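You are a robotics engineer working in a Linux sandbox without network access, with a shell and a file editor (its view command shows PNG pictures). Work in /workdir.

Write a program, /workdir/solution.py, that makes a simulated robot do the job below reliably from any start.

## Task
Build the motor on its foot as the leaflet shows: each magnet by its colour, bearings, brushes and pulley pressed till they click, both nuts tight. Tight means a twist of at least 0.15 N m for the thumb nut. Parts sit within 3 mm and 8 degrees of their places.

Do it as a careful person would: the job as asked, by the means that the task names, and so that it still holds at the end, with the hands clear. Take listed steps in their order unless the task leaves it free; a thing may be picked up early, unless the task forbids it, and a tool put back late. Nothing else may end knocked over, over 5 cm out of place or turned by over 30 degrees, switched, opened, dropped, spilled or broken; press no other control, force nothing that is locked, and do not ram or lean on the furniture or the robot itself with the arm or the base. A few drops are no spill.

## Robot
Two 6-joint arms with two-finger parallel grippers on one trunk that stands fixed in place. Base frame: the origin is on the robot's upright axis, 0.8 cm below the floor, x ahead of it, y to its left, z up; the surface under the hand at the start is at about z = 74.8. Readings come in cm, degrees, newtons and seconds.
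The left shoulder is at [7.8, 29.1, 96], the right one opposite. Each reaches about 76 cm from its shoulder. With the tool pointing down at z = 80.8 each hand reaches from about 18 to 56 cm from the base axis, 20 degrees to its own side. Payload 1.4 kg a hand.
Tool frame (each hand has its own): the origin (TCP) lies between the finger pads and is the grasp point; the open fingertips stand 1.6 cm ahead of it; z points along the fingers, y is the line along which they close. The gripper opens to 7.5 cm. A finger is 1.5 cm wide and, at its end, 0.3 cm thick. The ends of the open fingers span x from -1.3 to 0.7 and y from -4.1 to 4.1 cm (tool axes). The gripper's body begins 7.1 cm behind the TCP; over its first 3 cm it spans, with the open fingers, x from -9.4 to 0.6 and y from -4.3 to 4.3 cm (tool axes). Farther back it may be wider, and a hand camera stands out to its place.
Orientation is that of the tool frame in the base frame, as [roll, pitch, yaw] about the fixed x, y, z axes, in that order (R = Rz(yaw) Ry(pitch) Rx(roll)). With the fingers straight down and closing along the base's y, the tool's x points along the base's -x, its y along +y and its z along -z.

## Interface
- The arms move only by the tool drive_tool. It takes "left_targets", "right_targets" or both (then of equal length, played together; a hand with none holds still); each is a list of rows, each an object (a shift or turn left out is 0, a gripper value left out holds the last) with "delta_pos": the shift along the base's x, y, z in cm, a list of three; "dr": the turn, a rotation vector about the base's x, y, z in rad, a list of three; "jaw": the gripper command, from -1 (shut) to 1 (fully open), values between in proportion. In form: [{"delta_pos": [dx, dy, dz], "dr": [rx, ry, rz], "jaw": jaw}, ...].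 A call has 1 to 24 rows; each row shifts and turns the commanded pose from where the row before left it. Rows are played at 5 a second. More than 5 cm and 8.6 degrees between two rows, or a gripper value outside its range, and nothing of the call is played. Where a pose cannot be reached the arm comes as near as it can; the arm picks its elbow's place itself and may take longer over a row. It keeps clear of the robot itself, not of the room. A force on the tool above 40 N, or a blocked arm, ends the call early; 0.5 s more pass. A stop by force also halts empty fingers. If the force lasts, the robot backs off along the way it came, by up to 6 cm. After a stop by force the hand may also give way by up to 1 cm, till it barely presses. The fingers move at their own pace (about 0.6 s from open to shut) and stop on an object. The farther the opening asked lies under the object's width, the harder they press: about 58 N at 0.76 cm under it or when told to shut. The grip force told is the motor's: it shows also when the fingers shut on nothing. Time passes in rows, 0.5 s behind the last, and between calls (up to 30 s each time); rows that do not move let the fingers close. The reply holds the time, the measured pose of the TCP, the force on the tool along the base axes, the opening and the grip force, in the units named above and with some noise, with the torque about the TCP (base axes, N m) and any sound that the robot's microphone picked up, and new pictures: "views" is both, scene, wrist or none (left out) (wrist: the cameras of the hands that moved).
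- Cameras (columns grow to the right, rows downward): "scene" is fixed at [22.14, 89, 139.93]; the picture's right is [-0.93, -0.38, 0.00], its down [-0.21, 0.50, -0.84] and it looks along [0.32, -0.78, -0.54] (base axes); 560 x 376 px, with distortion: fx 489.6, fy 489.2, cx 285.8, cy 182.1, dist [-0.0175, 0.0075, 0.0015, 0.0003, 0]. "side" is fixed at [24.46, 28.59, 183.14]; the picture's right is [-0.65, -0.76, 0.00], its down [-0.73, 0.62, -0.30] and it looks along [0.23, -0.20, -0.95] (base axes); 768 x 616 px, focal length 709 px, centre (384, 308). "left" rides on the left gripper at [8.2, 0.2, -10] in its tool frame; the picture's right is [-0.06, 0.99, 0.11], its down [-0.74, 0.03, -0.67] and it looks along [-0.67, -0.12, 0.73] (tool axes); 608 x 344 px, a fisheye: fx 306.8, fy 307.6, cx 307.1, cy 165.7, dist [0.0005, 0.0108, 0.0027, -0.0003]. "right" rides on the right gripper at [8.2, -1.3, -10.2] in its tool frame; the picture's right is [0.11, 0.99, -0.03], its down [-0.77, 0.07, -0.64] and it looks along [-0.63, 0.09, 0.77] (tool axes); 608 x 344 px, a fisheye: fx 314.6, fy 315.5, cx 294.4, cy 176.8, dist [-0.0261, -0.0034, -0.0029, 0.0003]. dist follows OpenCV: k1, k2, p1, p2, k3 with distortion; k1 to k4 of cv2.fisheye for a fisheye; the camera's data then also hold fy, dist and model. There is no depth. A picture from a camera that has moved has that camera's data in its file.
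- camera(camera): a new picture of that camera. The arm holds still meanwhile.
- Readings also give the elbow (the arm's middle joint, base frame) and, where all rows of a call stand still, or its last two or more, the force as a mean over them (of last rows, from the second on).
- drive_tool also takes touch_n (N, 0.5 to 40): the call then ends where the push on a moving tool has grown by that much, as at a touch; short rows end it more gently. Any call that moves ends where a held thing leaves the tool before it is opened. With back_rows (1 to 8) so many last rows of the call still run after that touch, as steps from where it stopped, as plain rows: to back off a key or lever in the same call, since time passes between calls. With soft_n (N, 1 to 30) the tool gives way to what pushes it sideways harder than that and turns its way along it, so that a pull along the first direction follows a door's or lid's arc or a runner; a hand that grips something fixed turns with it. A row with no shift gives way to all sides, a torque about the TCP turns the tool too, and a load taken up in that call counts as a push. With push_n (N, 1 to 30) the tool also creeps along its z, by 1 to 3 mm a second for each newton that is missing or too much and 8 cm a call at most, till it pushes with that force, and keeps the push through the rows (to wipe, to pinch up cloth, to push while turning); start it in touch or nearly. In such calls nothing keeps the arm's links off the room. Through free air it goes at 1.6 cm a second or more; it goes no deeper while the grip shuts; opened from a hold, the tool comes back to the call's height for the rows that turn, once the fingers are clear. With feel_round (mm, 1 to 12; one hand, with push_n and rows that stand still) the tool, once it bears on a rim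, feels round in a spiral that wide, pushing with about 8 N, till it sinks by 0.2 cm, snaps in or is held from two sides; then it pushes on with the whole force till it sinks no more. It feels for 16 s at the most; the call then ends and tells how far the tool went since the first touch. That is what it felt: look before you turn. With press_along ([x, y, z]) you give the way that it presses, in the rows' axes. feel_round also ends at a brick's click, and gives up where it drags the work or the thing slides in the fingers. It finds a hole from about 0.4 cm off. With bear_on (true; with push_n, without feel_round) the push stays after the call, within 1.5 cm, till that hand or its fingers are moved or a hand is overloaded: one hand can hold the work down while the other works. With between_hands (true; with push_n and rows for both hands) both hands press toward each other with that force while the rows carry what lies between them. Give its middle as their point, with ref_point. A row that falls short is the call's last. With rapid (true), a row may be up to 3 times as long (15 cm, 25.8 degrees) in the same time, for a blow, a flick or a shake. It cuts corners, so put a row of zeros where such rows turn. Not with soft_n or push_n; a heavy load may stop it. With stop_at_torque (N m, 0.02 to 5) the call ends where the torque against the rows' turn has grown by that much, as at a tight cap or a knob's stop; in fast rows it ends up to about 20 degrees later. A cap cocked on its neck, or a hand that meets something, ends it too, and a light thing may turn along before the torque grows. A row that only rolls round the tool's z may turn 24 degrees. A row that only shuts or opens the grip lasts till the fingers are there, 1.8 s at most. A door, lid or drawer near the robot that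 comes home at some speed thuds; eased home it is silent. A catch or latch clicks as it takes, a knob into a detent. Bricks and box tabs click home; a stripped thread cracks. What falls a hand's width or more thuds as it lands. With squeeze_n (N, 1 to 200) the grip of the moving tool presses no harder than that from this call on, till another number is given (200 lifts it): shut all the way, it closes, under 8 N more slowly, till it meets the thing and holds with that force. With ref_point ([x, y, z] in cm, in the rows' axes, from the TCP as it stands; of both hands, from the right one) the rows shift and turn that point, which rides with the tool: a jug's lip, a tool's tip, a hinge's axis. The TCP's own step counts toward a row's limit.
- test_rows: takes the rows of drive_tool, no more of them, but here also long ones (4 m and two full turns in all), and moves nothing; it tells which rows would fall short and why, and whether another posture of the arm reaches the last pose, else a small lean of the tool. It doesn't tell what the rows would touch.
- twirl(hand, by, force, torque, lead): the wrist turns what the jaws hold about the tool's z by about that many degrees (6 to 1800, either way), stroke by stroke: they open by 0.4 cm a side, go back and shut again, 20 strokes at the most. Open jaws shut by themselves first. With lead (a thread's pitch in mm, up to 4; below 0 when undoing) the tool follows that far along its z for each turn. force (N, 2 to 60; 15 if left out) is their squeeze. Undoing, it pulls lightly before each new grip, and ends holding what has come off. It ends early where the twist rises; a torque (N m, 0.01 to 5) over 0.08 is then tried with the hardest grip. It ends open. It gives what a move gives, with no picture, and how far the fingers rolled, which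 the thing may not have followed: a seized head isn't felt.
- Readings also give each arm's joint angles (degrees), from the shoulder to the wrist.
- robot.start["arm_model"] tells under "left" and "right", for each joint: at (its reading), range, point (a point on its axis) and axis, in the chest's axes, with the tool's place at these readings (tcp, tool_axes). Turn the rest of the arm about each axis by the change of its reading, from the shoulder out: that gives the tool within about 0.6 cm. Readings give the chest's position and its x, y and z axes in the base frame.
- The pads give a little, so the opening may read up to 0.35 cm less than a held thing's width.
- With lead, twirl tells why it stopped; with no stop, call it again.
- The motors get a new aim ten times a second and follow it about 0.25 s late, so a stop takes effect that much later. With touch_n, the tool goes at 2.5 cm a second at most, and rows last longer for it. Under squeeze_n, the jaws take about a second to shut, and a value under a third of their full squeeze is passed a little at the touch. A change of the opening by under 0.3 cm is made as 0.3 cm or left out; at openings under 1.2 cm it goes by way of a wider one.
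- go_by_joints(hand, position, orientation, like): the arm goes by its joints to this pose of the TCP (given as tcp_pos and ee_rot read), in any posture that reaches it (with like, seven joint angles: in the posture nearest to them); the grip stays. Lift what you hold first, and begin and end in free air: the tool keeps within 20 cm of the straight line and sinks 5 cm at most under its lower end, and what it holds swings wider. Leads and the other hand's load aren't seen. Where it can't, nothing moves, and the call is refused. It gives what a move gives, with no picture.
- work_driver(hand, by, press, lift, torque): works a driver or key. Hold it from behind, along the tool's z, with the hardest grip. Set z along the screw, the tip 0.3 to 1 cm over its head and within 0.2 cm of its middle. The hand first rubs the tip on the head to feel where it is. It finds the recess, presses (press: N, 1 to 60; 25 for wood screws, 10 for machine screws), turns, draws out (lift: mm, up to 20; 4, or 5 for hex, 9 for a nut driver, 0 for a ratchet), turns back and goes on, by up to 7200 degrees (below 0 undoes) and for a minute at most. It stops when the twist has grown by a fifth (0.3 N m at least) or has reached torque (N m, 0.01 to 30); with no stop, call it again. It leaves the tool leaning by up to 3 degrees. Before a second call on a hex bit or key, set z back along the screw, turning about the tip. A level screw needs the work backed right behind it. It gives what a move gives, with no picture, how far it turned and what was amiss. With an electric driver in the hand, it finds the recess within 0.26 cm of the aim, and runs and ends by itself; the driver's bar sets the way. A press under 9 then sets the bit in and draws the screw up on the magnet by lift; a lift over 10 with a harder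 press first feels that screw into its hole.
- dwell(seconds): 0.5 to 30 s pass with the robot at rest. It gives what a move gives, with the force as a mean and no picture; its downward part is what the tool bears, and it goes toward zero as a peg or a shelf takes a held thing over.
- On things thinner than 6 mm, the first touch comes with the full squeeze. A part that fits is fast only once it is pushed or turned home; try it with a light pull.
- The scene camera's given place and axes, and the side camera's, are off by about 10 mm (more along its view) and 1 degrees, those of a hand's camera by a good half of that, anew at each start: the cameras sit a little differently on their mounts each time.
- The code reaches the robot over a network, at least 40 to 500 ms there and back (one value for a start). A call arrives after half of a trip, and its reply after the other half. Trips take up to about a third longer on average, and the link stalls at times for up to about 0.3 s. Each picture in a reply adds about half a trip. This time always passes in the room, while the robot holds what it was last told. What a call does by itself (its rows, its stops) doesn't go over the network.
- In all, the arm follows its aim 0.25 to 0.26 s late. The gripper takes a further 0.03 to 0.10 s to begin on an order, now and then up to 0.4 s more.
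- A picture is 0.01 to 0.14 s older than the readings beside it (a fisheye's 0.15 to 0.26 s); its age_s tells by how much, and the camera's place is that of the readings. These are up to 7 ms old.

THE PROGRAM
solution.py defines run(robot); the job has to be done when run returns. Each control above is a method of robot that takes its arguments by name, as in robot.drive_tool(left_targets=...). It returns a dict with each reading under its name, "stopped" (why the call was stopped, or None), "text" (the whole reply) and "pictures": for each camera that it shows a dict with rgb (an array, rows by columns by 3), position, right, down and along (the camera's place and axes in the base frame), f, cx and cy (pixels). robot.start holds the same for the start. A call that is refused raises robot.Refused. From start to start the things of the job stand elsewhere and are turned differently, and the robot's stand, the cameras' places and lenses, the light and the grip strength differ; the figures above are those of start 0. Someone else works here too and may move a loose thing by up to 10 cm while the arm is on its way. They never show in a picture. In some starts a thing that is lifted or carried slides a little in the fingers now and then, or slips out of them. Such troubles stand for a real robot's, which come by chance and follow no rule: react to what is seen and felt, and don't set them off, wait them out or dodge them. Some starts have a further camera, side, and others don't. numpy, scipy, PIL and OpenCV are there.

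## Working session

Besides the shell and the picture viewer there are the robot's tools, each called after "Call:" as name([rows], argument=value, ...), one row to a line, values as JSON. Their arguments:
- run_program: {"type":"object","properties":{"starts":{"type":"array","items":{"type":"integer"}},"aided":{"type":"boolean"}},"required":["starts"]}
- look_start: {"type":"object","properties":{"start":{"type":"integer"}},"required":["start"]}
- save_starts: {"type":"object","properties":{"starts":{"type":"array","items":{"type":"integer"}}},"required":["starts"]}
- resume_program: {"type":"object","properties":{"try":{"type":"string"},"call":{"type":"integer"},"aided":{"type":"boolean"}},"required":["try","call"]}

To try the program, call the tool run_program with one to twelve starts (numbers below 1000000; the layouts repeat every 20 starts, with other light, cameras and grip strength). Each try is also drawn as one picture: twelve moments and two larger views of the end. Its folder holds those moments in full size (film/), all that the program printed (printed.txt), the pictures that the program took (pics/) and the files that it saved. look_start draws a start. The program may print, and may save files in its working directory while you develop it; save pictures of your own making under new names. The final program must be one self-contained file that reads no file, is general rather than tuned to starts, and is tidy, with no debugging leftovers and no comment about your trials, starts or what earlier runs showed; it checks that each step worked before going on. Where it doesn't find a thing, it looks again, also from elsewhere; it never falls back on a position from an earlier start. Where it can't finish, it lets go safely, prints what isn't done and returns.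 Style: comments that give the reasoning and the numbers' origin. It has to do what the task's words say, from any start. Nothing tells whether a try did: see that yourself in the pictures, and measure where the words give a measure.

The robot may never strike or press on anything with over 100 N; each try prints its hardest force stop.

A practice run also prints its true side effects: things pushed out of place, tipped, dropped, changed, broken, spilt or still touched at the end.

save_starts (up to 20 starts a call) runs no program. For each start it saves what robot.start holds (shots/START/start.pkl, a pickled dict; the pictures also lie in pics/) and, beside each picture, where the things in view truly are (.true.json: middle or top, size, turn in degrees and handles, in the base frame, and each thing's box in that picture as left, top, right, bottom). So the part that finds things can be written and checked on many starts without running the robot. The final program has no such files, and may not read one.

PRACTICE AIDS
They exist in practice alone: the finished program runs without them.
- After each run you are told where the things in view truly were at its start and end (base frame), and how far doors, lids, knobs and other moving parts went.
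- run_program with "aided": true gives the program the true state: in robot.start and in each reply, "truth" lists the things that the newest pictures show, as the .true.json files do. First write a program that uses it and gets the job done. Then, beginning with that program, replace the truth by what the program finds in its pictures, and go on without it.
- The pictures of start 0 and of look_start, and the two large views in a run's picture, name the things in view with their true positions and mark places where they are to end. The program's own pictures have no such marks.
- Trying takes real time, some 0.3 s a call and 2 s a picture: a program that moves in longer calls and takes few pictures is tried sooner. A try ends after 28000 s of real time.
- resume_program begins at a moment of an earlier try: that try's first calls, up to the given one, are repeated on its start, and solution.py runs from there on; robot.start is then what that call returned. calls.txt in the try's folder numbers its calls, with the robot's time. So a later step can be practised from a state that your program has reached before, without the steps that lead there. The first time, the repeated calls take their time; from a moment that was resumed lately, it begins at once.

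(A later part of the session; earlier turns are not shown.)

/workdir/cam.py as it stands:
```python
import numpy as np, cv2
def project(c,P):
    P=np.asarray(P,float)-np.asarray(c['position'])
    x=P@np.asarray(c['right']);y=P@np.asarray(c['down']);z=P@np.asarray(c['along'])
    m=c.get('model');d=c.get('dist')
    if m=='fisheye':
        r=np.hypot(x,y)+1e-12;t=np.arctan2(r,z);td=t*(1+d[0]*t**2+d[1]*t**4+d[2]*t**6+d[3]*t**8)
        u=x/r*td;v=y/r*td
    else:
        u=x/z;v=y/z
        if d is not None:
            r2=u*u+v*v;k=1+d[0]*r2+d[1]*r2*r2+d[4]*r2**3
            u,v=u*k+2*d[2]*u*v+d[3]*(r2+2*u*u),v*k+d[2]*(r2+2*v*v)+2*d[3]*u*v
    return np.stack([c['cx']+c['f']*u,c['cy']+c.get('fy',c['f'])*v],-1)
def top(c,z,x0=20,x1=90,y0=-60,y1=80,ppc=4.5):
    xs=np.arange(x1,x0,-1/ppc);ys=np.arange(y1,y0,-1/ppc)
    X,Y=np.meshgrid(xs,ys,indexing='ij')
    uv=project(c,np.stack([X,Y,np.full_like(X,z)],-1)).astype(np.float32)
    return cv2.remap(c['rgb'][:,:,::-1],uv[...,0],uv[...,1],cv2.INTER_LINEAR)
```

```bash
cd /workdir && cat src/g_room.py src/h_grasp.py
```

```text
# ---------------------------------------------------------------- keeping clear

def finger_balls():
    """Balls (x, y, z, radius) that fill one finger, its pad at y = 0."""
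    balls = []
    for z, radius in ((1.42, .18), (1.0, .2), (0.5, .24), (-0.1, .3), (-0.8, .37), (-1.6, .5), (-2.6, .7), (-4.2, 1.0), (-5.7, 1.25), (-7.0, 1.2)):
        back = np.interp(z, (-3.7, -3.4, -2.2, 1.6), (-9.4, -7.4, -3.8, -0.57))
        count = int((0.66 - back - 2 * radius) / (1.7 * radius)) + 2
        balls += [[x, radius, z, radius] for x in np.linspace(back + radius, 0.66 - radius, count)]
    return np.array(balls)


def string_of_balls(a, b, radius):
    return np.c_[np.linspace(a, b, int(np.linalg.norm(np.subtract(b, a)) / (1.5 * radius)) + 2)] @ np.eye(3, 4) + [0, 0, 0, radius]


FINGER_BALLS = finger_balls()
PALM_BALLS = np.vstack([string_of_balls([x, -3.3, -8.0], [x, 3.3, -8.0], 1.25) for x in np.linspace(-8.3, -0.5, 5)]
                       + [string_of_balls([-4.4, 0, -11], [-4.4, 0, -17], 3.7)])
SHELF = np.array([[-30.0, -43.0, 60.0], [18.0, 43.0, 90.0]])         # the robot's own stand, in front of its trunk


def placed(T, balls):
    centres = balls[..., :3] @ np.swapaxes(T[..., :3, :3], -1, -2) + T[..., None, :3, 3]
    return np.concatenate([centres, np.broadcast_to(balls[..., 3:], centres.shape[:-1] + (1,))], -1)


def hand_balls(arm):
    camera = apply(arm.mount, [0, 0, -1.3])
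    return np.vstack([FINGER_BALLS, FINGER_BALLS * [1, -1, 1, 1], PALM_BALLS, string_of_balls([0, 0, -12.5], camera, 1.0), [*camera, 1.8]])


def body_balls(body):
    """Points on a body's hull, about a centimetre apart, as balls without size."""
    corners = body.shape.corners
    corners = corners[np.unique((corners / 0.9).round(), axis=0, return_index=True)[1]]
    return body.world(corners) @ np.eye(3, 4)


def arm_balls(arm, q, width, loaded=True):
    kin, links, hand = arm.kin, arm.kin.links(q), hand_balls(arm)
    if loaded and arm.held:
        hand = np.vstack([hand, body_balls(arm.held.at(arm.hold))])
    slide = np.zeros_like(hand)
    slide[:2 * len(FINGER_BALLS), 1] = np.repeat([0.5, -0.5], len(FINGER_BALLS))
    hand = hand + np.multiply.outer(width, slide)
    return np.concatenate([placed(links[5] @ kin.tool0, hand),
                           placed(links[3], string_of_balls(kin.points[3], kin.points[4] + [2.5, 0, 0], 3.8)),
                           placed(links[2], string_of_balls(kin.points[2] + [2, 0, 4], kin.points[3], 4.2))], -2)


class Room:
    """All that the arms have to keep clear of."""
    ARM_GAP = 3.0                      # nearer than this, the robot refuses to bring its arms together

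    def __init__(self, table):
        self.table, self.bodies = table, []
        self.open = np.full(MAP_SIZE[::-1], 50, np.float32)     # cm to the nearest unknown thing, for each map cell

    def map_unknown(self):
        """Where no picture shows bare table and no known body hides it, something unknown may stand."""
        unseen = self.table.weight == 0
        cells = self.table.points(np.stack(np.meshgrid(*map(np.arange, MAP_SIZE)), -1))
        for body in self.bodies:
            unseen &= body.distance(cells + 0.5 * UP) > 1.5
        unseen &= (cells[..., 0] > 40) | (np.abs(cells[..., 1]) > 58)
        unseen = cv2.morphologyEx(unseen.astype(np.uint8), cv2.MORPH_OPEN, disc(2 * GRID))
        self.open = (cv2.distanceTransform(1 - unseen, cv2.DIST_L2, 5) - cv2.distanceTransform(unseen, cv2.DIST_L2, 5)) / GRID + 0.5

    def without(self, *bodies):
        return [body for body in self.bodies if body not in bodies]

    def gaps(self, balls, skip=()):
        """How far each ball is from the table, the robot's stand, the unknown things and the bodies."""
        points, radii = balls[..., :3].reshape(-1, 3), balls[..., 3].ravel()
        height = points[:, 2] - self.table.z
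        # Unknown things count as 25 cm high. Ahead of the robot stands the leaflet, which leans back by some 40 degrees.
        base = points[:, :2] - np.outer(0.5 * height * np.clip((60 - np.abs(points[:, 1])) / 5, 0, 1), [1, 0])
        unknown = np.maximum(sample(self.open, (base - MAP_LOW) * GRID) + 0.15 * height, height - 25)
        shelf = np.linalg.norm(points - np.clip(points, *SHELF), axis=1)
        gaps = np.minimum(np.minimum(height, shelf), unknown) - radii
        for body in self.without(*skip):
            offset = points - body.middle()
            near = np.flatnonzero(np.einsum("ij,ij->i", offset, offset) < (body.shape.radius * body.scale + radii + 2.5) ** 2)
            if len(near):
                gaps[near] = np.minimum(gaps[near], body.distance(points[near], 6) - radii[near])
        return gaps.reshape(balls.shape[:-1])

    def arm_gaps(self, arm, balls):
        other = arm_balls(arm.other, arm.other.angles(), arm.other.width)
        other = other[(other[:, 3] > 1.5) | (np.arange(len(other)) % 4 == 0)]
        return (cdist(balls[..., :3].reshape(-1, 3), other[:, :3]) - other[:, 3]).min(1).reshape(balls.shape[:-1]) - balls[..., 3] - self.ARM_GAP

    def route(self, arm, goal, width):
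        """Corners of a short way through free air to the joint angles goal, or None."""
        start, skip = arm.angles(), (arm.held,)
        width = max(width, arm.width)

        def gaps(balls):
            return np.minimum(self.gaps(balls, skip), self.arm_gaps(arm, balls) + 1.5)

        ends = arm_balls(arm, np.array([start, goal]), width)
        end_gaps = gaps(ends).min(1, keepdims=True)

        def clear(a, b):
            travel = np.linalg.norm(np.diff(arm_balls(arm, np.linspace(a, b, 4), width), axis=0), axis=-1).sum(0).max()
            path = np.linspace(a, b, int(travel / 1.5) + 2)
            for part in (path[2::5], path):
                balls = arm_balls(arm, part, width)
                # 2 cm of room cover the arm's lag; near its ends a way only has to be gaining room.
                need = (end_gaps - 0.3 + 0.05 * np.linalg.norm(balls[:, None] - ends, axis=-1)).min(1)
                if len(part) and (gaps(balls) < np.minimum(need, 2.0)).any():
                    return False
            return True

        if clear(start, goal):
            return [goal]
        rng = np.random.default_rng(0)

        def stations(q):
            T = arm.kin.forward(q)
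            lifted, margins = arm.kin.solve([shifted(T, way * far) for way in (UP, -T[:3, 2]) for far in (3, 6, 10, 15)])
            found = [*lifted[margins > 3], *(q - [0, back, 0, 0, 0, 0] for back in (4, 9, 15, 24))]
            found += [q + (HOME - q) * rng.uniform(0, 1, 6) * [rng.uniform(), 1, 1, 1, 1, 1] for _ in range(14)]
            return [q] + [s for s in found if clear(q, s)]

        def length(*corners):
            return np.linalg.norm(np.diff(corners, axis=0) * [0.8, 0.8, 0.6, 0.35, 0.3, 0.2], axis=1).sum()

        for a, b in sorted(itertools.product(stations(start), stations(goal)), key=lambda pair: length(start, *pair, goal))[1:]:
            if clear(a, b):
                return [q for q in (a, b) if q is not start and q is not goal] + [goal]
        return None


# ---------------------------------------------------------------- choosing grasps

def compass(*degrees):
    return np.array([about(UP, turn)[:, 0] for turn in degrees])


ANY = compass(*range(0, 360, 3))
# Two opposite places on a part that the pads can press, in the part's axes: x and y of the point midway between them,
# the directions in which the fingers may close, the width, and between which heights the fingertips may end.
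# A pinch with a skew only serves to bring a part nearer: the pads close up to that many degrees off, and turn it straight.
Pinch = namedtuple("Pinch", "middle ways width low high skew", defaults=[0])
MAGNET_PINCHES = [Pinch((0, 1.35), compass(0, 180), 4.32, 2.6, 3.9), Pinch((0, 2.26), np.array([UP, -UP]), 4.4, 2.2, 2.2)]
PINCHES = {
    "foot": [Pinch((x, 0), ANY, 0.48, 5.0, 6.0) for x in (STUD, -STUD)],
    "bearing": [Pinch((0, 0), ANY, 2.38, 0.35, 0.35)],
    "red magnet": MAGNET_PINCHES,
    "blue magnet": MAGNET_PINCHES,
    "armature": [Pinch((0, 0), ANY, 0.78, 7.0, 8.5)],
    "spacer": [Pinch((0, 0), ANY, 1.58, 0.2, 0.2)],
    "can": [Pinch((0, 0), ANY, 5.78, 3.8, 4.5)],
    "shield": [Pinch((0, 0), compass(*range(75, 106, 5), *range(255, 286, 5)), 5.8, 0.2, 0.2), Pinch((0, 0), ANY, 2.86, 0.93, 0.93, 1)],
    "brush": [Pinch((0, 0), compass(0, 180), 1.18, 2.0, 2.3), Pinch((0, 0), compass(90, 270), 0.8, 2.0, 2.3),
              Pinch((0, 0), np.array([UP, -UP]), 2.95, 1.47, 1.47, 12), Pinch((0, 0), compass(0, 180), 1.18, 1.6, 2.3, 40)],
    "nut": [Pinch((0, 0), ANY, 2.16, 0.4, 0.4)],
    "fan": [Pinch((0, 0), compass(*range(0, 360, 45)), 5.0, 0.6, 0.6)],
    "pulley": [Pinch((0, 0), ANY, 2.4, 0.1, 0.1)],
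}
WEIGHTS = {"can": 2.0, "armature": 2.4, "shield": 0.8, "red magnet": 0.6, "blue magnet": 0.6}     # N, from volume and material
TWO_ENDED = ("bearing", "spacer", "can", "pulley", "red magnet", "blue magnet")
Grasp = namedtuple("Grasp", "arm body hold width opening way")
TIP_GAP = 0.12                         # fingertips stay this far above what a part lies on


def upright(body):
    return abs(body.T[2, 2]) > 0.7


def spun(T, count=36):
    return np.array([T @ pose(about(UP, 360 * k / count)) for k in range(count)])


def reversed_pose(body, T):
    """The pose in which a part whose ends are alike fills the same place, end for end."""
    return T @ pose(about([0, 1, 0], 180), [0, 0, 2 * body.shape.middle[2] * body.scale])


def is_round(body):
    return body.kind in ("bearing", "armature", "spacer", "can", "nut", "pulley")


def grounded(body, floor):
    return shifted(body.T, (floor - body.corners()[:, 2].min()) * UP)


def resting(body, floor):
    """The pose into which a body that was let go a little askew settles on a level floor."""
    up = body.T[2, :3]
    flat = np.sign(up) * (np.abs(up) == np.abs(up).max())
    if not upright(body) and is_round(body):
        flat = up
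    turn = Rotation.align_vectors([UP], [body.T[:3, :3] @ flat])[0].as_matrix()
    return grounded(body.at(pose(turn, body.middle()) @ shifted(body.T, -body.middle())), floor)


def lean(T):
    """Degrees by which a tool is tilted about its closing line; above 0 the camera's side is the lower one."""
    return np.degrees(np.arctan2(-T[..., 2, 0], -T[..., 2, 2]))


def downward(tips, headings, leans=0.0):
    """Tool poses with the fingertips at given points; at heading 0 the camera is on the robot's side of the fingers."""
    angles = np.c_[headings, -np.broadcast_to(leans, len(headings))]
    T = np.tile(np.eye(4), (len(headings), 1, 1))
    T[:, :3, :3] = Rotation.from_euler("ZY", angles, degrees=True).as_matrix() * [-1, 1, -1]
    T[:, :3, 3] = tips - T[:, :3, :3] @ TIP
    return T


def trial_grasps(body, floor, rng, count):
    """Tool poses that pinch the body with a level closing line; for each, a row of its pinch's width, skew and way."""
    poses, rows, axis = [np.zeros((0, 4, 4))], [np.zeros((0, 5))], body.T[:3, 2]
    for pinch in PINCHES[body.kind]:
        ways = pinch.ways[np.abs(pinch.ways @ body.T[2, :3]) < 0.2]
        if not len(ways):
            continue
        ways = ways[rng.integers(len(ways), size=count)]
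        y = Rotation.from_rotvec(np.outer(rng.uniform(-1, 1, count) * pinch.skew, UP), degrees=True).apply(ways @ body.T[:3, :3].T)
        level = unit(np.cross(UP, y))
        tilt = np.radians(rng.uniform(-50, 65, (count, 1)))
        z = np.cos(tilt) * np.cross(level, y) - np.sin(tilt) * level
        R = np.stack([np.cross(y, z), y, z], -1)
        heights = rng.uniform(pinch.low, pinch.high, count)
        other_end = rng.random(count) < (axis[2] < 0 if upright(body) else 0.5 * (body.kind in TWO_ENDED))
        heights = np.where(other_end, body.shape.box[1, 2] - heights, heights)
        deepest = body.world(np.c_[np.tile(pinch.middle, (count, 1)), heights])
        if not upright(body):
            deepest[:, 2] = np.maximum(deepest[:, 2] - 1.0, floor + TIP_GAP) + (pinch.skew > 0) * rng.uniform(0, 0.3, count)
        # A tilted finger reaches deepest with a corner.
        corner = np.clip(tilt / math.radians(30), -1, 1)
        origin = deepest - (R @ (TIP + corner * [0.6, 0, 0])[..., None])[..., 0]
        origin[:, 2:] += 0.6 * (1 - np.abs(corner)) * np.abs(np.sin(tilt))
        T = np.tile(np.eye(4), (count, 1, 1))
        T[:, :3, :3], T[:, :3, 3] = R, origin
        poses.append(T)
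        rows.append(np.c_[np.tile([pinch.width * body.scale, pinch.skew], (count, 1)), ways])
    return np.vstack(poses), np.vstack(rows)


def reach_cost(room, arm, poses, rise=0.0):
    """A quick rating of tool poses: by the joints' limits, there and rise cm higher, and the hand's height over the table."""
    hand = hand_balls(arm)
    hand = hand[(hand[:, 0] < -8) | (hand[:, 0] > 7) | (hand[:, 2] > 1.2)]
    heights = poses[:, 2, :3] @ hand[:, :3].T + poses[:, 2, 3:] - hand[:, 3] - needed_room(hand)
    costs, left = np.full(len(poses), np.inf), np.flatnonzero(heights.min(1) > room.table.z)
    margins = arm.kin.solve([poses[left], shifted(poses[left], (rise + 4) * UP)])[1].min(0)
    costs[left] = np.where(margins > 5, 8 / np.maximum(margins, 5), np.inf)
    return costs


def needed_room(hand):
    """The camera steers the fingertips; farther back the hand's doubtful tilt, some 2 degrees, needs room."""
    return 0.045 * np.linalg.norm((hand[:, :3] - TIP)[:, ::2], axis=1)


def arm_room(arm, count):
    need = needed_room(hand_balls(arm))
    return np.r_[need, np.full(count - len(need), 1.5)]


def swollen(arm, balls):
    return balls + np.outer(arm_room(arm, balls.shape[-2]), [0, 0, 0, 1])


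def crowding(room, arm, poses, openings, body, at):
    """How cramped the hand is at tool poses and just above them, with the body at another pose: infinite if it touches."""
    costs, openings, left = np.zeros(len(poses)), np.broadcast_to(openings, len(poses)), np.arange(len(poses))
    for rise in (0, 1.2, 3):
        balls = arm_balls(arm, arm.kin.solve(shifted(poses[left], rise * UP))[0], openings[left], loaded=False)
        need = arm_room(arm, balls.shape[1])
        spare = room.gaps(balls, (body,)) - need
        if at is not None:
            spare = np.minimum(spare, body.at(at).distance(balls[..., :3]) - balls[..., 3] - need)
        costs[left] += np.where(spare.min(1) < 0, np.inf, np.sqrt(np.exp(-np.abs(spare) / (0.15 + need)).sum(1)) / 4)
        left = left[np.isfinite(costs[left])]
        if not len(left):
            break
    return costs


def rating(room, arm, poses, opening, body):
    """The cost of tool poses by reach and by crowding, where the hand may touch one body."""
    costs = reach_cost(room, arm, poses)
    left = np.flatnonzero(np.isfinite(costs))
    if len(left):
        costs[left] += crowding(room, arm, poses[left], opening, body, None)
    return costs


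class Transfer:
    """The easiest way to bring a body into one of the goal poses, with changes of grasp at stops on the table.

    Grasps and resting poses form a graph. Its edges are first rated by reach alone; only those on the best way so far
    are tested against the room, till a way is left that has passed.
    """
    HOP = 2.0                          # the cost of taking a part once more, against that of a cramped pose

    def __init__(self, room, arms, body, goals, stops, liking, rise, rng):
        self.room, self.body, self.grasps = room, body, []
        self.poses = np.array([body.T, *stops, *goals])
        self.final = np.arange(len(self.poses)) > len(stops)
        costs = []
        for arm in arms:
            holds, rows = self.holds(arm, goals[0], rng)
            widths, rough, ways = rows[:, 0], rows[:, 1] > 0, rows[:, 2:]
            skew = np.linalg.norm(np.cross(holds[:, 1, :3], ways), axis=1)
            spare = np.minimum(rng.choice([0.6, 1.0, 1.8, 1.8], len(holds)), OPEN - widths)
            self.grasps += [Grasp(arm, body, *row) for row in zip(holds, widths, widths + spare + 3 * skew, ways)]
            tools = self.poses[:, None] @ np.linalg.inv(holds)
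            costs.append([reach_cost(room, arm, T, rise * final) + (liking(T) if final else (lean(T) / 70) ** 2) + 0.4 / spare
                          + np.where(rough, np.inf if final and rise else 0.5 + 3 * skew, 0) for T, final in zip(tools, self.final)])
        self.costs = np.hstack(costs) + 0.8
        self.tested = ~np.isfinite(self.costs)
        for _ in range(150):
            way = self.best_way()
            untested = [(p, g) for p, g in way if not self.tested[p, g]]
            if not untested:
                break
            self.test(*untested[0])
        if not way or untested:
            raise Failure(f"no grasp is found for the {body.kind}")
        self.grasp, self.direct = self.grasps[way[0][1]], len(way) == 2
        # Where the first grasp may end, and what it costs from there on.
        ends = np.isfinite(self.onward) & (self.final == self.direct) & (np.arange(len(self.poses)) > 0)
        self.ends, self.end_costs = self.poses[ends], self.onward[ends]

    def holds(self, arm, goal, rng):
        body, floor = self.body, self.body.corners()[:, 2].min()
        poses, rows = trial_grasps(body, floor, rng, 3000)
        chosen = rng.permutation(np.flatnonzero(np.isfinite(reach_cost(self.room, arm, poses))))[:200 + 100 * len(PINCHES[body.kind])]
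        if not upright(body):
            chosen = np.r_[chosen, rng.permutation(len(poses))[:400]]
        late_poses, late_rows = trial_grasps(body.at(goal), floor, rng, 150)
        return np.vstack([np.linalg.inv(poses[chosen]) @ body.T, np.linalg.inv(late_poses) @ goal]), np.r_[rows[chosen], late_rows]

    def best_way(self):
        """Pairs of pose and grasp, from where the body lies to a goal."""
        self.onward = np.where(self.final, 0.0, np.inf)
        for _ in range(4):
            self.carrying = (self.costs[1:] + self.onward[1:, None]).min(0)
            self.onward = np.where(self.final, 0.0, (self.costs + self.carrying).min(1) + self.HOP)
        way, p = [], 0
        while np.isfinite(self.onward[0]) and not self.final[p]:
            g = (self.costs[p] + self.carrying).argmin()
            way.append((p, g))
            p = (self.costs[1:, g] + self.onward[1:]).argmin() + 1
            way.append((p, g))
        return way

    def test(self, p, g):
        """Tests one grasp at a pose, and with it the arm's other grasps there."""
        arm = self.grasps[g].arm
        which = [i for i in np.flatnonzero(~self.tested[p]) if self.grasps[i].arm is arm]
        tools = self.poses[p] @ np.linalg.inv([self.grasps[i].hold for i in which])
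        openings = np.array([self.grasps[i].opening for i in which])
        self.costs[p, which] += crowding(self.room, arm, tools, openings, self.body, self.poses[p]) - (0.8 if p == 0 else 1.6)
        self.tested[p, which] = True
```

```bash
cd /workdir && cat exp/dev.py exp/aid.py exp/e11.py exp/det1.py exp/det2.py off.py; sed -n 1,60p src/e_table.py
```

```text
import pickle, time, os, traceback, sys
np.set_printoptions(suppress=True, precision=2, linewidth=200)
class Log:
    def __init__(s, robot):
        s.r = robot; s.log = [("start", {}, robot.start)]; s.start = robot.start; s.Refused = robot.Refused; s.last = robot.start; s.truth=robot.start.get("truth")
    def __getattr__(s, n):
        if n.startswith('__'): raise AttributeError(n)
        f = getattr(s.r, n)
        def g(**k):
            t = time.time()
            o = f(**k); o["wall"] = time.time() - t
            s.log.append((n, k, o))
            if "left_tcp_pos" in o: s.last = o
            if o.get("truth"): s.truth=o["truth"]
            x=[l for l in o["text"].split("\n") if not l.startswith(("left_","right_","clock","chest","left joints","right joints"))]
            if any(x) and n!="camera": say("  TEXT",x,[k for k in o if k not in s.start and 'mean' not in k and 'joints allow' not in k and k!='wall'])
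            return o
        return g
def say(*a):
    with open("say.txt","a") as f: print("#%d t%.0f"%(len(ROBOT.log)-1+BASE,ROBOT.last["clock"]),*a,file=f)
class P(pickle.Pickler):
    def persistent_id(s,o):
        if isinstance(o,Log): return ("robot",)
        if isinstance(o,Shape): return ("shape",[k for k in SHAPES if SHAPES[k] is o][0])
        if isinstance(o,type) and globals().get(o.__name__) is o and o.__module__==Log.__module__: return ("class",o.__name__)
class U(pickle.Unpickler):
    def persistent_load(s,p): return ROBOT if p[0]=="robot" else SHAPES[p[1]] if p[0]=="shape" else globals()[p[1]]
def checkpoint(name,state):
    with open(f"ck_{name}.pkl","wb") as f: P(f).dump(state)
    say("CHECKPOINT",name)
def restore(path): return U(open(path,"rb")).load()
ROBOT=None;BASE=0
def run(robot):
    global ROBOT
    ROBOT = r = Log(robot)
    try: main(r)
    except Exception as e:
        say(traceback.format_exc()); print('CRASH',repr(e)[:150])
    finally: pickle.dump(r.log, open("log.pkl", "wb"))
KIND={'ball bearing':'bearing','black pulley':'pulley','blue magnet':'blue magnet','red magnet':'red magnet','brass spacer':'spacer','cooling fan':'fan','copper armature':'armature','end shield':'shield','motor foot':'foot','parts block':'block','steel motor can':'can','thumb nut':'nut','yellow carbon brush':'brush'}
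def body_of(t,dz,scale):
    k=KIND[t['name']];R=about(UP,t['yaw'])@about([1,0,0],t['tilt']*(-1 if k=='red magnet' else 1))
    b=Body(k,pose(R),scale);b.T[:3,3]=np.array(t['centre'])-b.middle();b.T[2,3]+=t['foot_top_z'][0]+dz-b.corners()[:,2].min();return b

def populate(w,V,truth):
    f=[t for t in truth if t['name']=='motor foot'][0];w.scale=sc=f['size'][0]/12.4;dz=w.table.z-f['foot_top_z'][0]
    w.room.bodies=[body_of(t,dz,sc) for t in truth if t['name'] in KIND and t['centre'][1]<69]
    for b in w.room.bodies:
        vs=sorted([v for v in V if v.shows(v.project(b.middle()[None]))[0]],key=lambda v:np.linalg.norm(v.T[:3,3]-b.middle()))[:3]
        Fit([b],vs,on_table(2,.3),w.room.without(b))
    w.room.map_unknown()
def alltruth(r):
    out=[]
    for _,_,o in r.log:
        for t in o.get('truth') or []:
            if not any(u['name']==t['name'] and np.linalg.norm(np.subtract(u['centre'],t['centre']))<.5 for u in out): out.append(t)
    return out
def part(w,kind,i=0): return [b for b in w.room.bodies if b.kind==kind][i]
def tr(*names): return ' '.join('<%s %s y%d t%d %s>'%(t['name'][-4:],t['centre'][:2],t['yaw'],t['tilt'],t['foot_top_z']) for t in ROBOT.truth if any(n in t['name'] for n in names)).replace(',','')
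def resume(r,run,name):
    import glob
    s=os.getcwd().split('_start')[1].split('_')[0]
    global BASE
    d=f'/workdir/runs/{run:03d}_start{s}';BASE=int([l for l in open(d+'/say.txt') if l.strip().endswith('CHECKPOINT '+name)][-1].split()[0][1:])
    return restore(d+f'/ck_{name}.pkl')

SN=[0]
def snap(w,name):
    SN[0]+=1
    for v in w.views: v.floats=None
    with open(f"snap_{SN[0]:02d}_{name.replace(' ','')}.pkl","wb") as f: P(f).dump((w.views,w.room.bodies,[(a.held,a.hold) for a in w.arms]))

def find_again(w,b,arm):
    for a in w.arms: w.go(a,HOME,OPEN)
    ts=[t for c in('scene','left','right') for t in w.robot.camera(camera=c)['truth'] if KIND.get(t['name'])==b.kind and not any(np.linalg.norm((o.middle()-t['centre'])[:2])<1 for o in w.room.without(b) if o.kind==b.kind)]
    t=min(ts,key=lambda t:np.linalg.norm(b.middle()-t['centre']));b.T=body_of(t,w.table.z-t['foot_top_z'][0],w.scale).T;say('found again',t)
Worker.find_again=find_again

def main(r):
    w=resume(r,20,'brush1')
    try: steps(w,'scoop brush2')
    except Failure as f:
        say('FAIL',f,traceback.format_exc())
        for a in w.arms:
            if a.held: w.go(a,HOME);w.let_go(a,OPEN,.5)
    steps(w,'nut1 nut2 tight fan pulley')
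    for a in w.arms: w.go(a,HOME,OPEN)
exec(open('/workdir/off.py').read())
for s in map(int,sys.argv[1:]):
    w,V,T=surveyed(s,False);B=[Body(*b) for b in pickle.load(open(f'/tmp/bodies{s}.pkl','rb'))]
    t0=time.time();F=Finder(w.room,V);R=F.collect(['foot'],None);sc=R[0].scale;R+=F.collect(['block'],sc)
    R+=F.collect([k for k,(c,n) in list(KIT.items())[2:] for _ in range(n)],sc);out=[]
    for b in R:
        ts=[t for t in B if t.kind==b.kind];t=min(ts,key=lambda t:np.linalg.norm(t.middle()-b.middle())) if ts else b
        d=cdist(t.corners(),b.corners()).min(1).max() if b.kind not in('foot','block') or b.T[2,2]<0 else np.abs(t.corners()-b.corners()).max()
        if d>.3 or b.merit<.56: out.append('%s %.0f(%.0f,%.0f)'%(b.kind[:5],100*b.merit,100*b.info[0],100*b.info[1])+('!!%.1f'%d if d>.3 else ''))
    print(s,'%.0fs'%(time.time()-t0),len(R),'sc %.3f'%(sc/B[0].scale),', '.join(out),'| rej',*['%s %.0f@%.0f,%.0f'%(b.kind[:5],100*m,*b.middle()[:2]) for m,b in F.rejected if m>.3],flush=True);pickle.dump([(b.kind,b.T,b.scale) for b in R],open(f'/tmp/found{s}.pkl','wb'))
exec(open('/workdir/off.py').read())
ims=[]
for arg in sys.argv[1:]:
    s,kinds=arg.split(':');s=int(s)
    w,V,T=surveyed(s,False);B=[Body(*b) for b in pickle.load(open(f'/tmp/bodies{s}.pkl','rb'))];F=Finder(w.room,V,[b for b in B if b.kind=='block' and 'block' not in kinds])
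    for b in [b for k in kinds.split(',') for b in B if b.kind.startswith(k)]:
        wh=F.witnesses(b);print(s,b.kind,b.middle(),'peak d',[round(float(np.linalg.norm((p-b.middle())[:2])),1) for p in F.places(b.kind,6)],'%.2f'%F.confirm(b,wh),np.array(b.info))
        for k in wh[:2]:
            v=V[k];h=b.shape.radius*1.3;ims.append(zoom(v,[b],h,150,draw=False));rgb=v.rgb;m=F.maps[k];v.rgb=np.dstack([m[-1],m[CHANNEL[KIT[b.kind][0]]],0*m[0]]);ims.append(zoom(v,[b],h,150,draw=False,gam=1));v.rgb=rgb
grid(ims,8)
import sys;sys.path.insert(0,'/workdir')
from ut import *
_s=''.join(open(f).read() for f in sorted(glob.glob('/workdir/src/*.py'))+['/workdir/exp/dev.py']);open('/tmp/allsrc.py','w').write(_s);exec(compile(_s,'/tmp/allsrc.py','exec'))
def say(*a): print(*a)
def ck(n,s,name): return restore(rd(n,s)+f'/ck_{name}.pkl')
def zoom(v,bodies,half=None,n=400,P=None,draw=True,gam=.65):
    P=bodies[0].middle() if P is None else P;half=half or bodies[0].shape.radius*1.05
    c=v.T[:3,3];z=unit(P-c);x=unit(np.cross(z,UP));y=np.cross(z,x)
    g=np.linspace(-half,half,n);U,W=np.meshgrid(g,g)
    uv=v.project(P+U[...,None]*x+W[...,None]*y).astype(np.float32)
    im=cv2.remap(np.ascontiguousarray(v.rgb[:,:,::-1]),uv,None,cv2.INTER_LANCZOS4);im=(255*(im/255.)**gam).astype(np.uint8)
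    for b in bodies if draw else ():
        p,_=b.edges(c);p=p[unhidden(v,p,[o for o in bodies if o is not b])]-c;p=p*(np.linalg.norm(P-c)/(p@z))[:,None]
        for a in (np.c_[p@x,p@y]/half+1)/2*(n-1): cv2.circle(im,tuple(int(k) for k in a*16),14,(255,0,255),-1,cv2.LINE_AA,4)
    return im
def mosaic(tb,V):
    S=np.zeros(MAP_SIZE[::-1]+(3,));W=np.zeros(MAP_SIZE[::-1])
    for v in V:
        uv,sh=tb.lookup(v);w=(cv2.remap(v.free,uv,None,cv2.INTER_LINEAR)>.99)*sh**6
        S+=cv2.remap(v.rgb,uv,None,cv2.INTER_LINEAR)*w[...,None];W+=w
    return np.ascontiguousarray((S/(W[...,None]+1e-30))[...,::-1].astype(np.uint8).transpose(1,0,2)[::-1,::-1])
def snapshot(n,s,k): return restore(glob.glob(rd(n,s)+f'/snap_{k:02d}_*')[0])
def drawballs(im,v,P,half,B):
    c=v.T[:3,3];z=unit(P-c);x=unit(np.cross(z,UP));y=np.cross(z,x);n=len(im)
    p=B[:,:3]-c;k=np.linalg.norm(P-c)/(p@z);p=p*k[:,None]
    for a,r in zip((np.c_[p@x,p@y]/half+1)/2*(n-1),B[:,3]*k/half*n/2): cv2.circle(im,tuple(int(u) for u in a),int(abs(r)),(0,255,255),1,cv2.LINE_AA)
    return im
def joints(n,s,side,a,b,base=0):
    L=load(n,s);k=Kinematics(pickle.load(open(f'/workdir/shots/{s%20}/start.pkl','rb')),side);q0=None;c=np.zeros(6)
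    for j in range(a-base,min(b-base+1,len(L))):
        nm,kk,o=L[j]
        if side+'_targets' not in kk: print(j+base,nm);continue
        q=np.array(o[side+'_joint angles'])[[0,1,3,4,5,6]]
        if q0 is None: q0=q;print(q0)
        else: c=c+sum(np.degrees(np.linalg.solve(k.jacobian(q),np.r_[r['dr'],r['delta_pos']])) for r in kk[side+'_targets'])
        print(j+base,len(kk[side+'_targets']),'c',' '.join('%5.1f'%x for x in c),' q',' '.join('%5.1f'%x for x in q-q0),'F',' '.join('%3.0f'%x for x in o[side+'_contact_force']))
exec(open('/workdir/exp/aid.py').read())
from tr import truth as _truth
def surveyed(s,fit=True):
    n=13 if s in(0,7,12,18) else 21;w,V=ck(n,s,'survey');T=_truth(s) if n==13 else pickle.load(open(rd(n,s)+'/truth.pkl','rb'))
    for v in V: v.floats=None
    if fit: populate(w,V,T)
    return w,V,T
def nearest(V,b,n=3): return sorted([v for v in V if v.shows(v.project(b.middle()[None]))[0]],key=lambda v:np.linalg.norm(v.T[:3,3]-b.middle()))[:n]
SURVEYED=[*range(15),18]


# ---------------------------------------------------------------- the table's grain as a map

GRID = 8                               # map cells per cm: a hand camera's resolution from 38 cm
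MAP_LOW, MAP_SIZE = np.array([16.0, -72.0]), (76 * GRID, 160 * GRID)
BLOCK = 24                             # cells per patch: 3 cm hold several streaks of the grain
# What the calibrated arm model leaves open: degrees per joint, then rad and cm at the camera.
JOINT_DOUBT = np.array([0.14, 0.1, 0.1, 0.16, 0.16, 0.2])
POSE_DOUBT = np.array([0.001] * 3 + [0.03] * 3)


class View:
    """One picture of a hand camera with the arm's state; T is the best estimate of the camera's pose."""

    def __init__(self, arm, picture):
        self.arm, self.lens, self.rgb = arm, arm.lens, np.ascontiguousarray(picture["rgb"])
        self.q = arm.kin.refine(arm.q, stated_pose(picture) @ inverse(arm.stated_mount))
        self.slack, self.width = arm.slack.copy(), arm.width
        self.T = self.predicted()
        self.other_hand = (arm.other.tool(), arm.other.width)
        self.floats = None

    @property
    def free(self):
        return hand_mask(self.arm, self.width)

    def image(self):
        if self.floats is None:
            self.floats = self.rgb.astype(np.float32)
        return self.floats

    def hands(self):
        return (self.T @ inverse(self.arm.mount), self.width), self.other_hand

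    def angles(self):
        return self.q + self.arm.bend(self.q) - self.slack

    def predicted(self):
        return self.arm.kin.forward(self.angles()) @ self.arm.mount

    def jacobian(self):
        return self.arm.kin.jacobian(self.angles(), self.T[:3, 3]) * math.radians(1)

    def doubt(self):
        J = self.jacobian() * JOINT_DOUBT
        return J @ J.T + np.diag(POSE_DOUBT ** 2)

    def project(self, points):
        return self.lens.project((points - self.T[:3, 3]) @ self.T[:3, :3])

    def shows(self, uv):
        return sample(self.free, uv) > 0.99

    def logs(self):
        return np.log(blur(self.rgb.astype(np.float32), 0.9) + 8)


def tints(logs):
    """Two colour measures free of brightness: the first is even all over the table, the second shows its grain."""
```

```bash
cd /workdir && sed -n 60,264p src/e_table.py; cat ut.py | head -60; ls runs | tail -30; ls pics | head
```

```text
    """Two colour measures free of brightness: the first is even all over the table, the second shows its grain."""
    return logs @ np.array([[-0.4, 1.0], [1.0, -0.7], [-0.6, -0.3]], np.float32)


class Grain:
    """The grain on a piece of the map, with weights that say where it is known."""

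    def __init__(self, texture, weight, soft=0.0):
        self.texture = blur(texture, soft) if soft else texture
        self.weight = weight
        self.inner = cv2.erode((weight > 0).astype(np.float32), disc(2))
        self.dx, self.dy = cv2.Sobel(self.texture, -1, 1, 0) / 8, cv2.Sobel(self.texture, -1, 0, 1) / 8

    def flow(self, other):
        """Patch centres, how far the other's grain lies from this one's there (cells), and root weights."""
        rows, columns = (n // BLOCK for n in self.texture.shape)
        both = self.inner * other.inner

        def mean(x):
            return cv2.resize((x * both)[:rows * BLOCK, :columns * BLOCK], (columns, rows), interpolation=cv2.INTER_AREA)

        full = mean(1) > 0.5
        if not full.any():
            return np.zeros((0, 2)), np.zeros((0, 2)), np.zeros((0, 2, 2))
        change = self.texture - other.texture
        # Products of the two pictures' gradients: their noise is independent and drops out.
        mixed = mean(self.dx * other.dy + self.dy * other.dx) / 2
        H = np.stack([mean(self.dx * other.dx), mixed, mixed, mean(self.dy * other.dy)], -1)[full].reshape(-1, 2, 2).astype(float)
        pull = np.stack([mean((self.dx + other.dx) * change), mean((self.dy + other.dy) * change)], -1)[full] / 2
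        values, vectors = np.linalg.eigh(H)
        noise = mean(change * change)[full] + 1e-7
        good = (values[:, 0] > 1e-9) & (mean(self.texture * other.texture)[full] > 0.6 * noise)
        # About 20 independent samples lie in a patch.
        weight = np.sqrt(20 * values[good] / noise[good, None])[..., None] * vectors[good].transpose(0, 2, 1) * GRID
        return (np.argwhere(full)[good][:, ::-1] + 0.5) * BLOCK, np.linalg.solve(H[good], pull[good][..., None])[..., 0], weight


class Table:
    """The table top's height and grain. Matching pictures on it finds where the cameras truly were."""

    def __init__(self, height):
        self.z = height
        self.tint = {}
        self.sum, self.weight = np.zeros(MAP_SIZE[::-1], np.float32), np.zeros(MAP_SIZE[::-1], np.float32)

    def points(self, cells):
        xy = cells / GRID + MAP_LOW
        return np.concatenate([xy, np.full(xy.shape[:-1] + (1,), self.z)], -1)

    def learn_colour(self, views):
        for side in {view.arm.side for view in views}:
            seen = []
            for view in views:
                if view.arm.side == side:
                    uv, sharp = self.lookup(view)
                    uv = uv[::8, 14 * GRID:46 * GRID:8][sharp[::8, 14 * GRID:46 * GRID:8] > 0]
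                    seen.append(sample(tints(view.logs()), uv[view.shows(uv)]))
            self.tint[side] = np.median(np.concatenate(seen), 0)

    def lookup(self, view, window=None):
        """For each map cell its pixel in the view, and a weight that falls with the pixel's size on the table."""
        (x0, y0), (x1, y1) = window or ((0, 0), MAP_SIZE)
        coarse = np.stack(np.meshgrid(np.arange(x0, x1, 4), np.arange(y0, y1, 4)), -1) + 1.5
        points = self.points(coarse)
        stretch = ((points - view.T[:3, 3]) ** 2).sum(-1) / max(view.T[2, 3] - self.z, 0.1)
        fine = cv2.resize(np.dstack([view.project(points), stretch]).astype(np.float32), (x1 - x0, y1 - y0))
        return np.ascontiguousarray(fine[..., :2]), (fine[..., 2] < 110) / (1 + (fine[..., 2] / 45) ** 4)

    def grain(self, view, window=None, hidden=None):
        logs = view.logs()
        tint = tints(logs)
        edge = np.sqrt((cv2.Sobel(logs, -1, 1, 0) ** 2 + cv2.Sobel(logs, -1, 0, 1) ** 2).sum(-1)) / 8
        bare = (np.abs(tint[..., 0] - self.tint[view.arm.side][0]) < 0.08) & (edge < 0.06)
        bare = cv2.morphologyEx(bare.astype(np.uint8), cv2.MORPH_CLOSE, disc(1)) * view.free
        bare = cv2.erode(bare if hidden is None else bare * ~hidden, disc(2))
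        uv, sharp = self.lookup(view, window)
        known = ((cv2.remap(bare, uv, None, cv2.INTER_LINEAR) > 0.99) & (sharp > 0)).astype(np.float32)
        flat = cv2.remap(np.ascontiguousarray(tint[..., 1]), uv, None, cv2.INTER_LINEAR) * known
        # A band pass: without the sensor's grain, and without the slow changes of the light.
        texture = blur(flat, 1) / (blur(known, 1) + 1e-5) - blur(flat, 6) / (blur(known, 6) + 1e-5)
        return texture * known, (known * sharp).astype(np.float32)

    def rays(self, view, cells):
        return unit(apply(inverse(view.T), self.points(cells)))

    def hits(self, T, rays):
        """Where a camera's rays meet the table, and how that changes as the camera turns and shifts."""
        d = rays @ T[:3, :3].T
        reach = d * ((self.z - T[2, 3]) / d[:, 2:])
        slide = np.concatenate([np.tile(np.eye(2), (len(d), 1, 1)), (-d[:, :2] / d[:, 2:])[..., None]], -1)
        return T[:2, 3] + reach[:, :2], np.concatenate([np.cross(reach[:, None], slide), slide], -1)

    def coarse_matches(self, views):
        """Features of the grain, for pictures that may still be 10 cm out of register."""
        sift, found, matches = cv2.SIFT_create(contrastThreshold=0.02, edgeThreshold=30), [], []
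        for view in views:
            texture, weight = self.grain(view)
            image = np.clip(128 + 2000 * texture, 0, 255).astype(np.uint8)
            keys = list({k.pt: k for k in sift.detect(image, cv2.erode((weight > 0).astype(np.uint8), disc(4)))}.values())
            for key in keys:
                key.angle = 0
            keys, codes = sift.compute(image, keys)
            found.append((np.array([k.pt for k in keys]), codes))
        for i, j in itertools.combinations(range(len(views)), 2):
            if min(len(found[i][0]), len(found[j][0])) < 10:
                continue
            pairs = [a for a, b in cv2.BFMatcher().knnMatch(found[i][1], found[j][1], 2) if a.distance < 0.8 * b.distance]
            a, b = found[i][0][[p.queryIdx for p in pairs]], found[j][0][[p.trainIdx for p in pairs]]
            near = np.linalg.norm(a - b, axis=1) < 15 * GRID
            if near.sum() < 8:
                continue
            warp, agree = cv2.estimateAffine2D(a[near], b[near], ransacReprojThreshold=5)
            if warp is not None and agree.sum() >= 8 and np.abs(warp[:, :2] - np.eye(2)).max() < 0.5:
                keep = np.flatnonzero(near)[agree[:, 0] > 0]
                matches.append((i, j, self.rays(views[i], a[keep]), self.rays(views[j], b[keep]),
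                                np.tile(np.eye(2) / 0.15, (len(keep), 1, 1))))
        return matches

    def fine_matches(self, views):
        grains, matches = [Grain(*self.grain(view)) for view in views], []
        for i, j in itertools.combinations(range(len(views)), 2):
            cells, shift, weight = grains[i].flow(grains[j])
            if len(cells) >= 4:
                matches.append((i, j, self.rays(views[i], cells - shift / 2), self.rays(views[j], cells + shift / 2), weight))
        return matches

    def adjust(self, arms, views, matches, rounds):
        """Least squares over the cameras' poses, each arm's joint offsets and camera mount, and the table's height."""
        count = len(views)
        size = 6 * count + 15 * len(arms) + 1
        heights = [view.T[2, 3] - self.z for view in views]
        for left in range(rounds, 0, -1):
            H, g = np.zeros((size, size)), np.zeros(size)

            def add(index, J, r, information=None):
                JT = J.T if information is None else J.T @ information
                H[np.ix_(index, index)] += JT @ J
                g[index] += JT @ r

            for i, j, a, b, weight in matches:
                (x, Ja), (y, Jb) = self.hits(views[i].T, a), self.hits(views[j].T, b)
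                # Misses count relative to the cameras' height, or shrinking everything would lessen them.
                height = views[i].T[2, 3] + views[j].T[2, 3] - 2 * self.z
                weight = weight * (heights[i] + heights[j]) / height
                r, J = (weight @ (x - y)[..., None])[..., 0], weight @ np.concatenate([Ja, -Jb], -1)
                J[..., [5, 11]] -= r[..., None] / height
                J = np.concatenate([J, -J[..., [5]] - J[..., [11]]], -1)
                trust = 1 / np.hypot(1, np.linalg.norm(r, axis=1) / max(2, 1.6 ** (left - 2)))
                add(np.r_[6 * i:6 * i + 6, 6 * j:6 * j + 6, size - 1],
                    (J * trust[:, None, None]).reshape(-1, 13), (r * trust[:, None]).ravel())
            for i, view in enumerate(views):
                first = 6 * count + 15 * arms.index(view.arm)
                axes = np.kron(np.eye(2), view.arm.kin.forward(view.angles())[:3, :3])
                add(np.r_[6 * i:6 * i + 6, first:first + 15], np.hstack([np.eye(6), -view.jacobian(), -axes, -np.eye(6)[:, 3:]]),
                    difference(view.T, view.predicted()), np.linalg.inv(view.doubt()))
            for k, arm in enumerate(arms):
                first = 6 * count + 15 * k
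                add(np.r_[first:first + 6], np.eye(6), arm.offset, np.diag(np.array([0.4, 0.3, 0.3, 2.5, 2.5, 2.5]) ** -2))
                add(np.r_[first + 6:first + 12], np.eye(6), difference(arm.mount, arm.seen_mount), arm.mount_information)
                add(np.r_[first + 12:first + 15], np.eye(3), arm.kin.shift, np.diag(np.array([1.5, 0.6, 0.3]) ** -2))
                # In a working posture the fingertips lie only some millimetres from their reading.
                J = np.hstack([arm.kin.jacobian(WORKING)[3:] * math.radians(1), np.eye(3)])
                add(np.r_[first:first + 6, first + 12:first + 15], J, J @ np.r_[arm.offset, arm.kin.shift], np.eye(3) / 0.4 ** 2)
            H[-1, -1] += 0.1
            step = -np.linalg.solve(H, g)
            for i, view in enumerate(views):
                view.T = moved(view.T, step[6 * i:6 * i + 6])
            for k, arm in enumerate(arms):
                first = 6 * count + 15 * k
                arm.offset = arm.offset + step[first:first + 6]
                arm.mount = moved(arm.mount, step[first + 6:first + 12])
                arm.kin.shift = arm.kin.shift + step[first + 12:first + 15]
            self.z += step[-1]

    def calibrate(self, arms, views):
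        self.learn_colour(views)
        self.adjust(arms, views, self.coarse_matches(views), 10)
        for _ in range(2):
            self.adjust(arms, views, self.fine_matches(views), 3)
        for view in views:
            texture, weight = self.grain(view)
            self.sum += texture * weight
            self.weight += weight

    def register(self, view, hidden=None):
        """Corrects a new picture's camera pose by the map; the arm's model fills in what the grain leaves open."""
        middle = (view.T[:2, 3] + 16 * view.T[:2, 2] - MAP_LOW) * GRID
        low = np.clip((middle - 30 * GRID).astype(int), 0, np.array(MAP_SIZE) - 60 * GRID)
        window = (tuple(low), tuple(low + 60 * GRID))
        cut = np.s_[low[1]:low[1] + 60 * GRID, low[0]:low[0] + 60 * GRID]
        mapped = self.sum[cut] / (self.weight[cut] + 1e-6)
        expected, information = view.predicted(), np.linalg.inv(2 * view.doubt())
        H = information
        for soft in (2.0, 0.8, 0.0):
            texture, known = self.grain(view, window, hidden)
            cells, shift, weight = Grain(texture, known, soft).flow(Grain(mapped, self.weight[cut], soft))
            rays, places = self.rays(view, cells + low - shift / 2), self.points(cells + low + shift / 2)[:, :2]
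            for tolerance in (12, 5, 2, 2):
                x, J = self.hits(view.T, rays)
                r = (weight @ (x - places)[..., None])[..., 0]
                trust = 1 / np.hypot(1, np.linalg.norm(r, axis=1) / tolerance)
                J, r = (weight @ J * trust[:, None, None]).reshape(-1, 6), (r * trust[:, None]).ravel()
                H = J.T @ J + information
                view.T = moved(view.T, -np.linalg.solve(H, J.T @ r + information @ difference(view.T, expected)))
        view.information, view.patches = H, len(cells)
import pickle,glob,cv2,numpy as np,sys
sys.path.insert(0,'/workdir/src')
np.set_printoptions(suppress=True,precision=3,linewidth=200)
def rd(n,s='*'): return glob.glob(f'/workdir/runs/{int(n):03d}_start{s}')[0]
def load(n,s='*'): return pickle.load(open(rd(n,s)+'/log.pkl','rb'))
def grid(ims,w,path='/tmp/a.png'):
    H=max(i.shape[0] for i in ims);W=max(i.shape[1] for i in ims)
    ims=[np.pad(i,((0,H-i.shape[0]),(0,W-i.shape[1]),(0,0))) for i in ims]
    while len(ims)%w: ims.append(ims[0]*0)
    cv2.imwrite(path,np.vstack([np.hstack(ims[i:i+w]) for i in range(0,len(ims),w)]))
def bgr(p): return np.ascontiguousarray(p['rgb'][:,:,::-1])
def lab(im,t):
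    im=im.copy();cv2.putText(im,str(t),(4,16),0,.55,(0,255,255),1,cv2.LINE_AA);return im
from cam import project
def look(p,P,half=4,n=380):
    """virtual pinhole view centred on P, world-up upright; half = half width in cm at P"""
    c=np.asarray(p['position']);z=np.asarray(P,float)-c;z/=np.linalg.norm(z)
    x=np.cross(z,[0,0,1]);x/=np.linalg.norm(x);y=np.cross(z,x)
    g=np.linspace(-half,half,n);U,V=np.meshgrid(g,g)
    uv=project(p,np.asarray(P)+U[...,None]*x+V[...,None]*y).astype(np.float32)
    return cv2.remap(bgr(p),uv[...,0],uv[...,1],cv2.INTER_LANCZOS4)
def plot(series,yl=None,xl=None,size=(400,170),title='',line=False):
    """series: list of (x,y,colour or colours)"""
    W,H=size;im=np.full((H,W,3),255,np.uint8)
    X=np.concatenate([np.ravel(s[0]) for s in series]);Y=np.concatenate([np.ravel(s[1]) for s in series])
    xl=xl or (X.min(),X.max()+1e-9);yl=yl or (Y.min(),Y.max()+1e-9)
    f=lambda x,y:(int(3+(x-xl[0])/(xl[1]-xl[0])*(W-6)),int(np.clip(H-3-(y-yl[0])/(yl[1]-yl[0])*(H-6),-5,H+5)))
    st=10**np.floor(np.log10((yl[1]-yl[0])/1.5))
    for y in np.arange(np.ceil(yl[0]/st),yl[1]/st+1e-6)*st: cv2.line(im,f(xl[0],y),f(xl[1],y),(120,)*3 if abs(y)<1e-9 else (220,)*3)
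    C=dict(r=(0,0,255),b=(255,0,0),y=(0,190,190),g=(0,150,0),k=(0,0,0),m=(200,0,200))
    for x,y,c in series:
        for i in range(len(x)):
            k=C[c if isinstance(c,str) else c[i]];cv2.circle(im,f(x[i],y[i]),2,k,-1)
            if line and i: cv2.line(im,f(x[i-1],y[i-1]),f(x[i],y[i]),k)
    cv2.rectangle(im,(0,0),(W-1,H-1),(0,0,0));cv2.putText(im,f'{title} x{xl[0]:.3g}..{xl[1]:.3g} y{yl[0]:.3g}..{yl[1]:.3g}',(4,12),0,.4,(0,0,0),1,cv2.LINE_AA);return im
008_start5
008_start6
009_start0
010_start0
011_start0
012_start0
013_start0
013_start12
013_start18
013_start7
014_start12
015_start12
016_start12
017_start12
018_start12
019_start12
020_start12
021_start1
021_start10
021_start11
021_start13
021_start14
021_start2
021_start3
021_start4
021_start5
021_start6
021_start8
021_start9
022_start12
```

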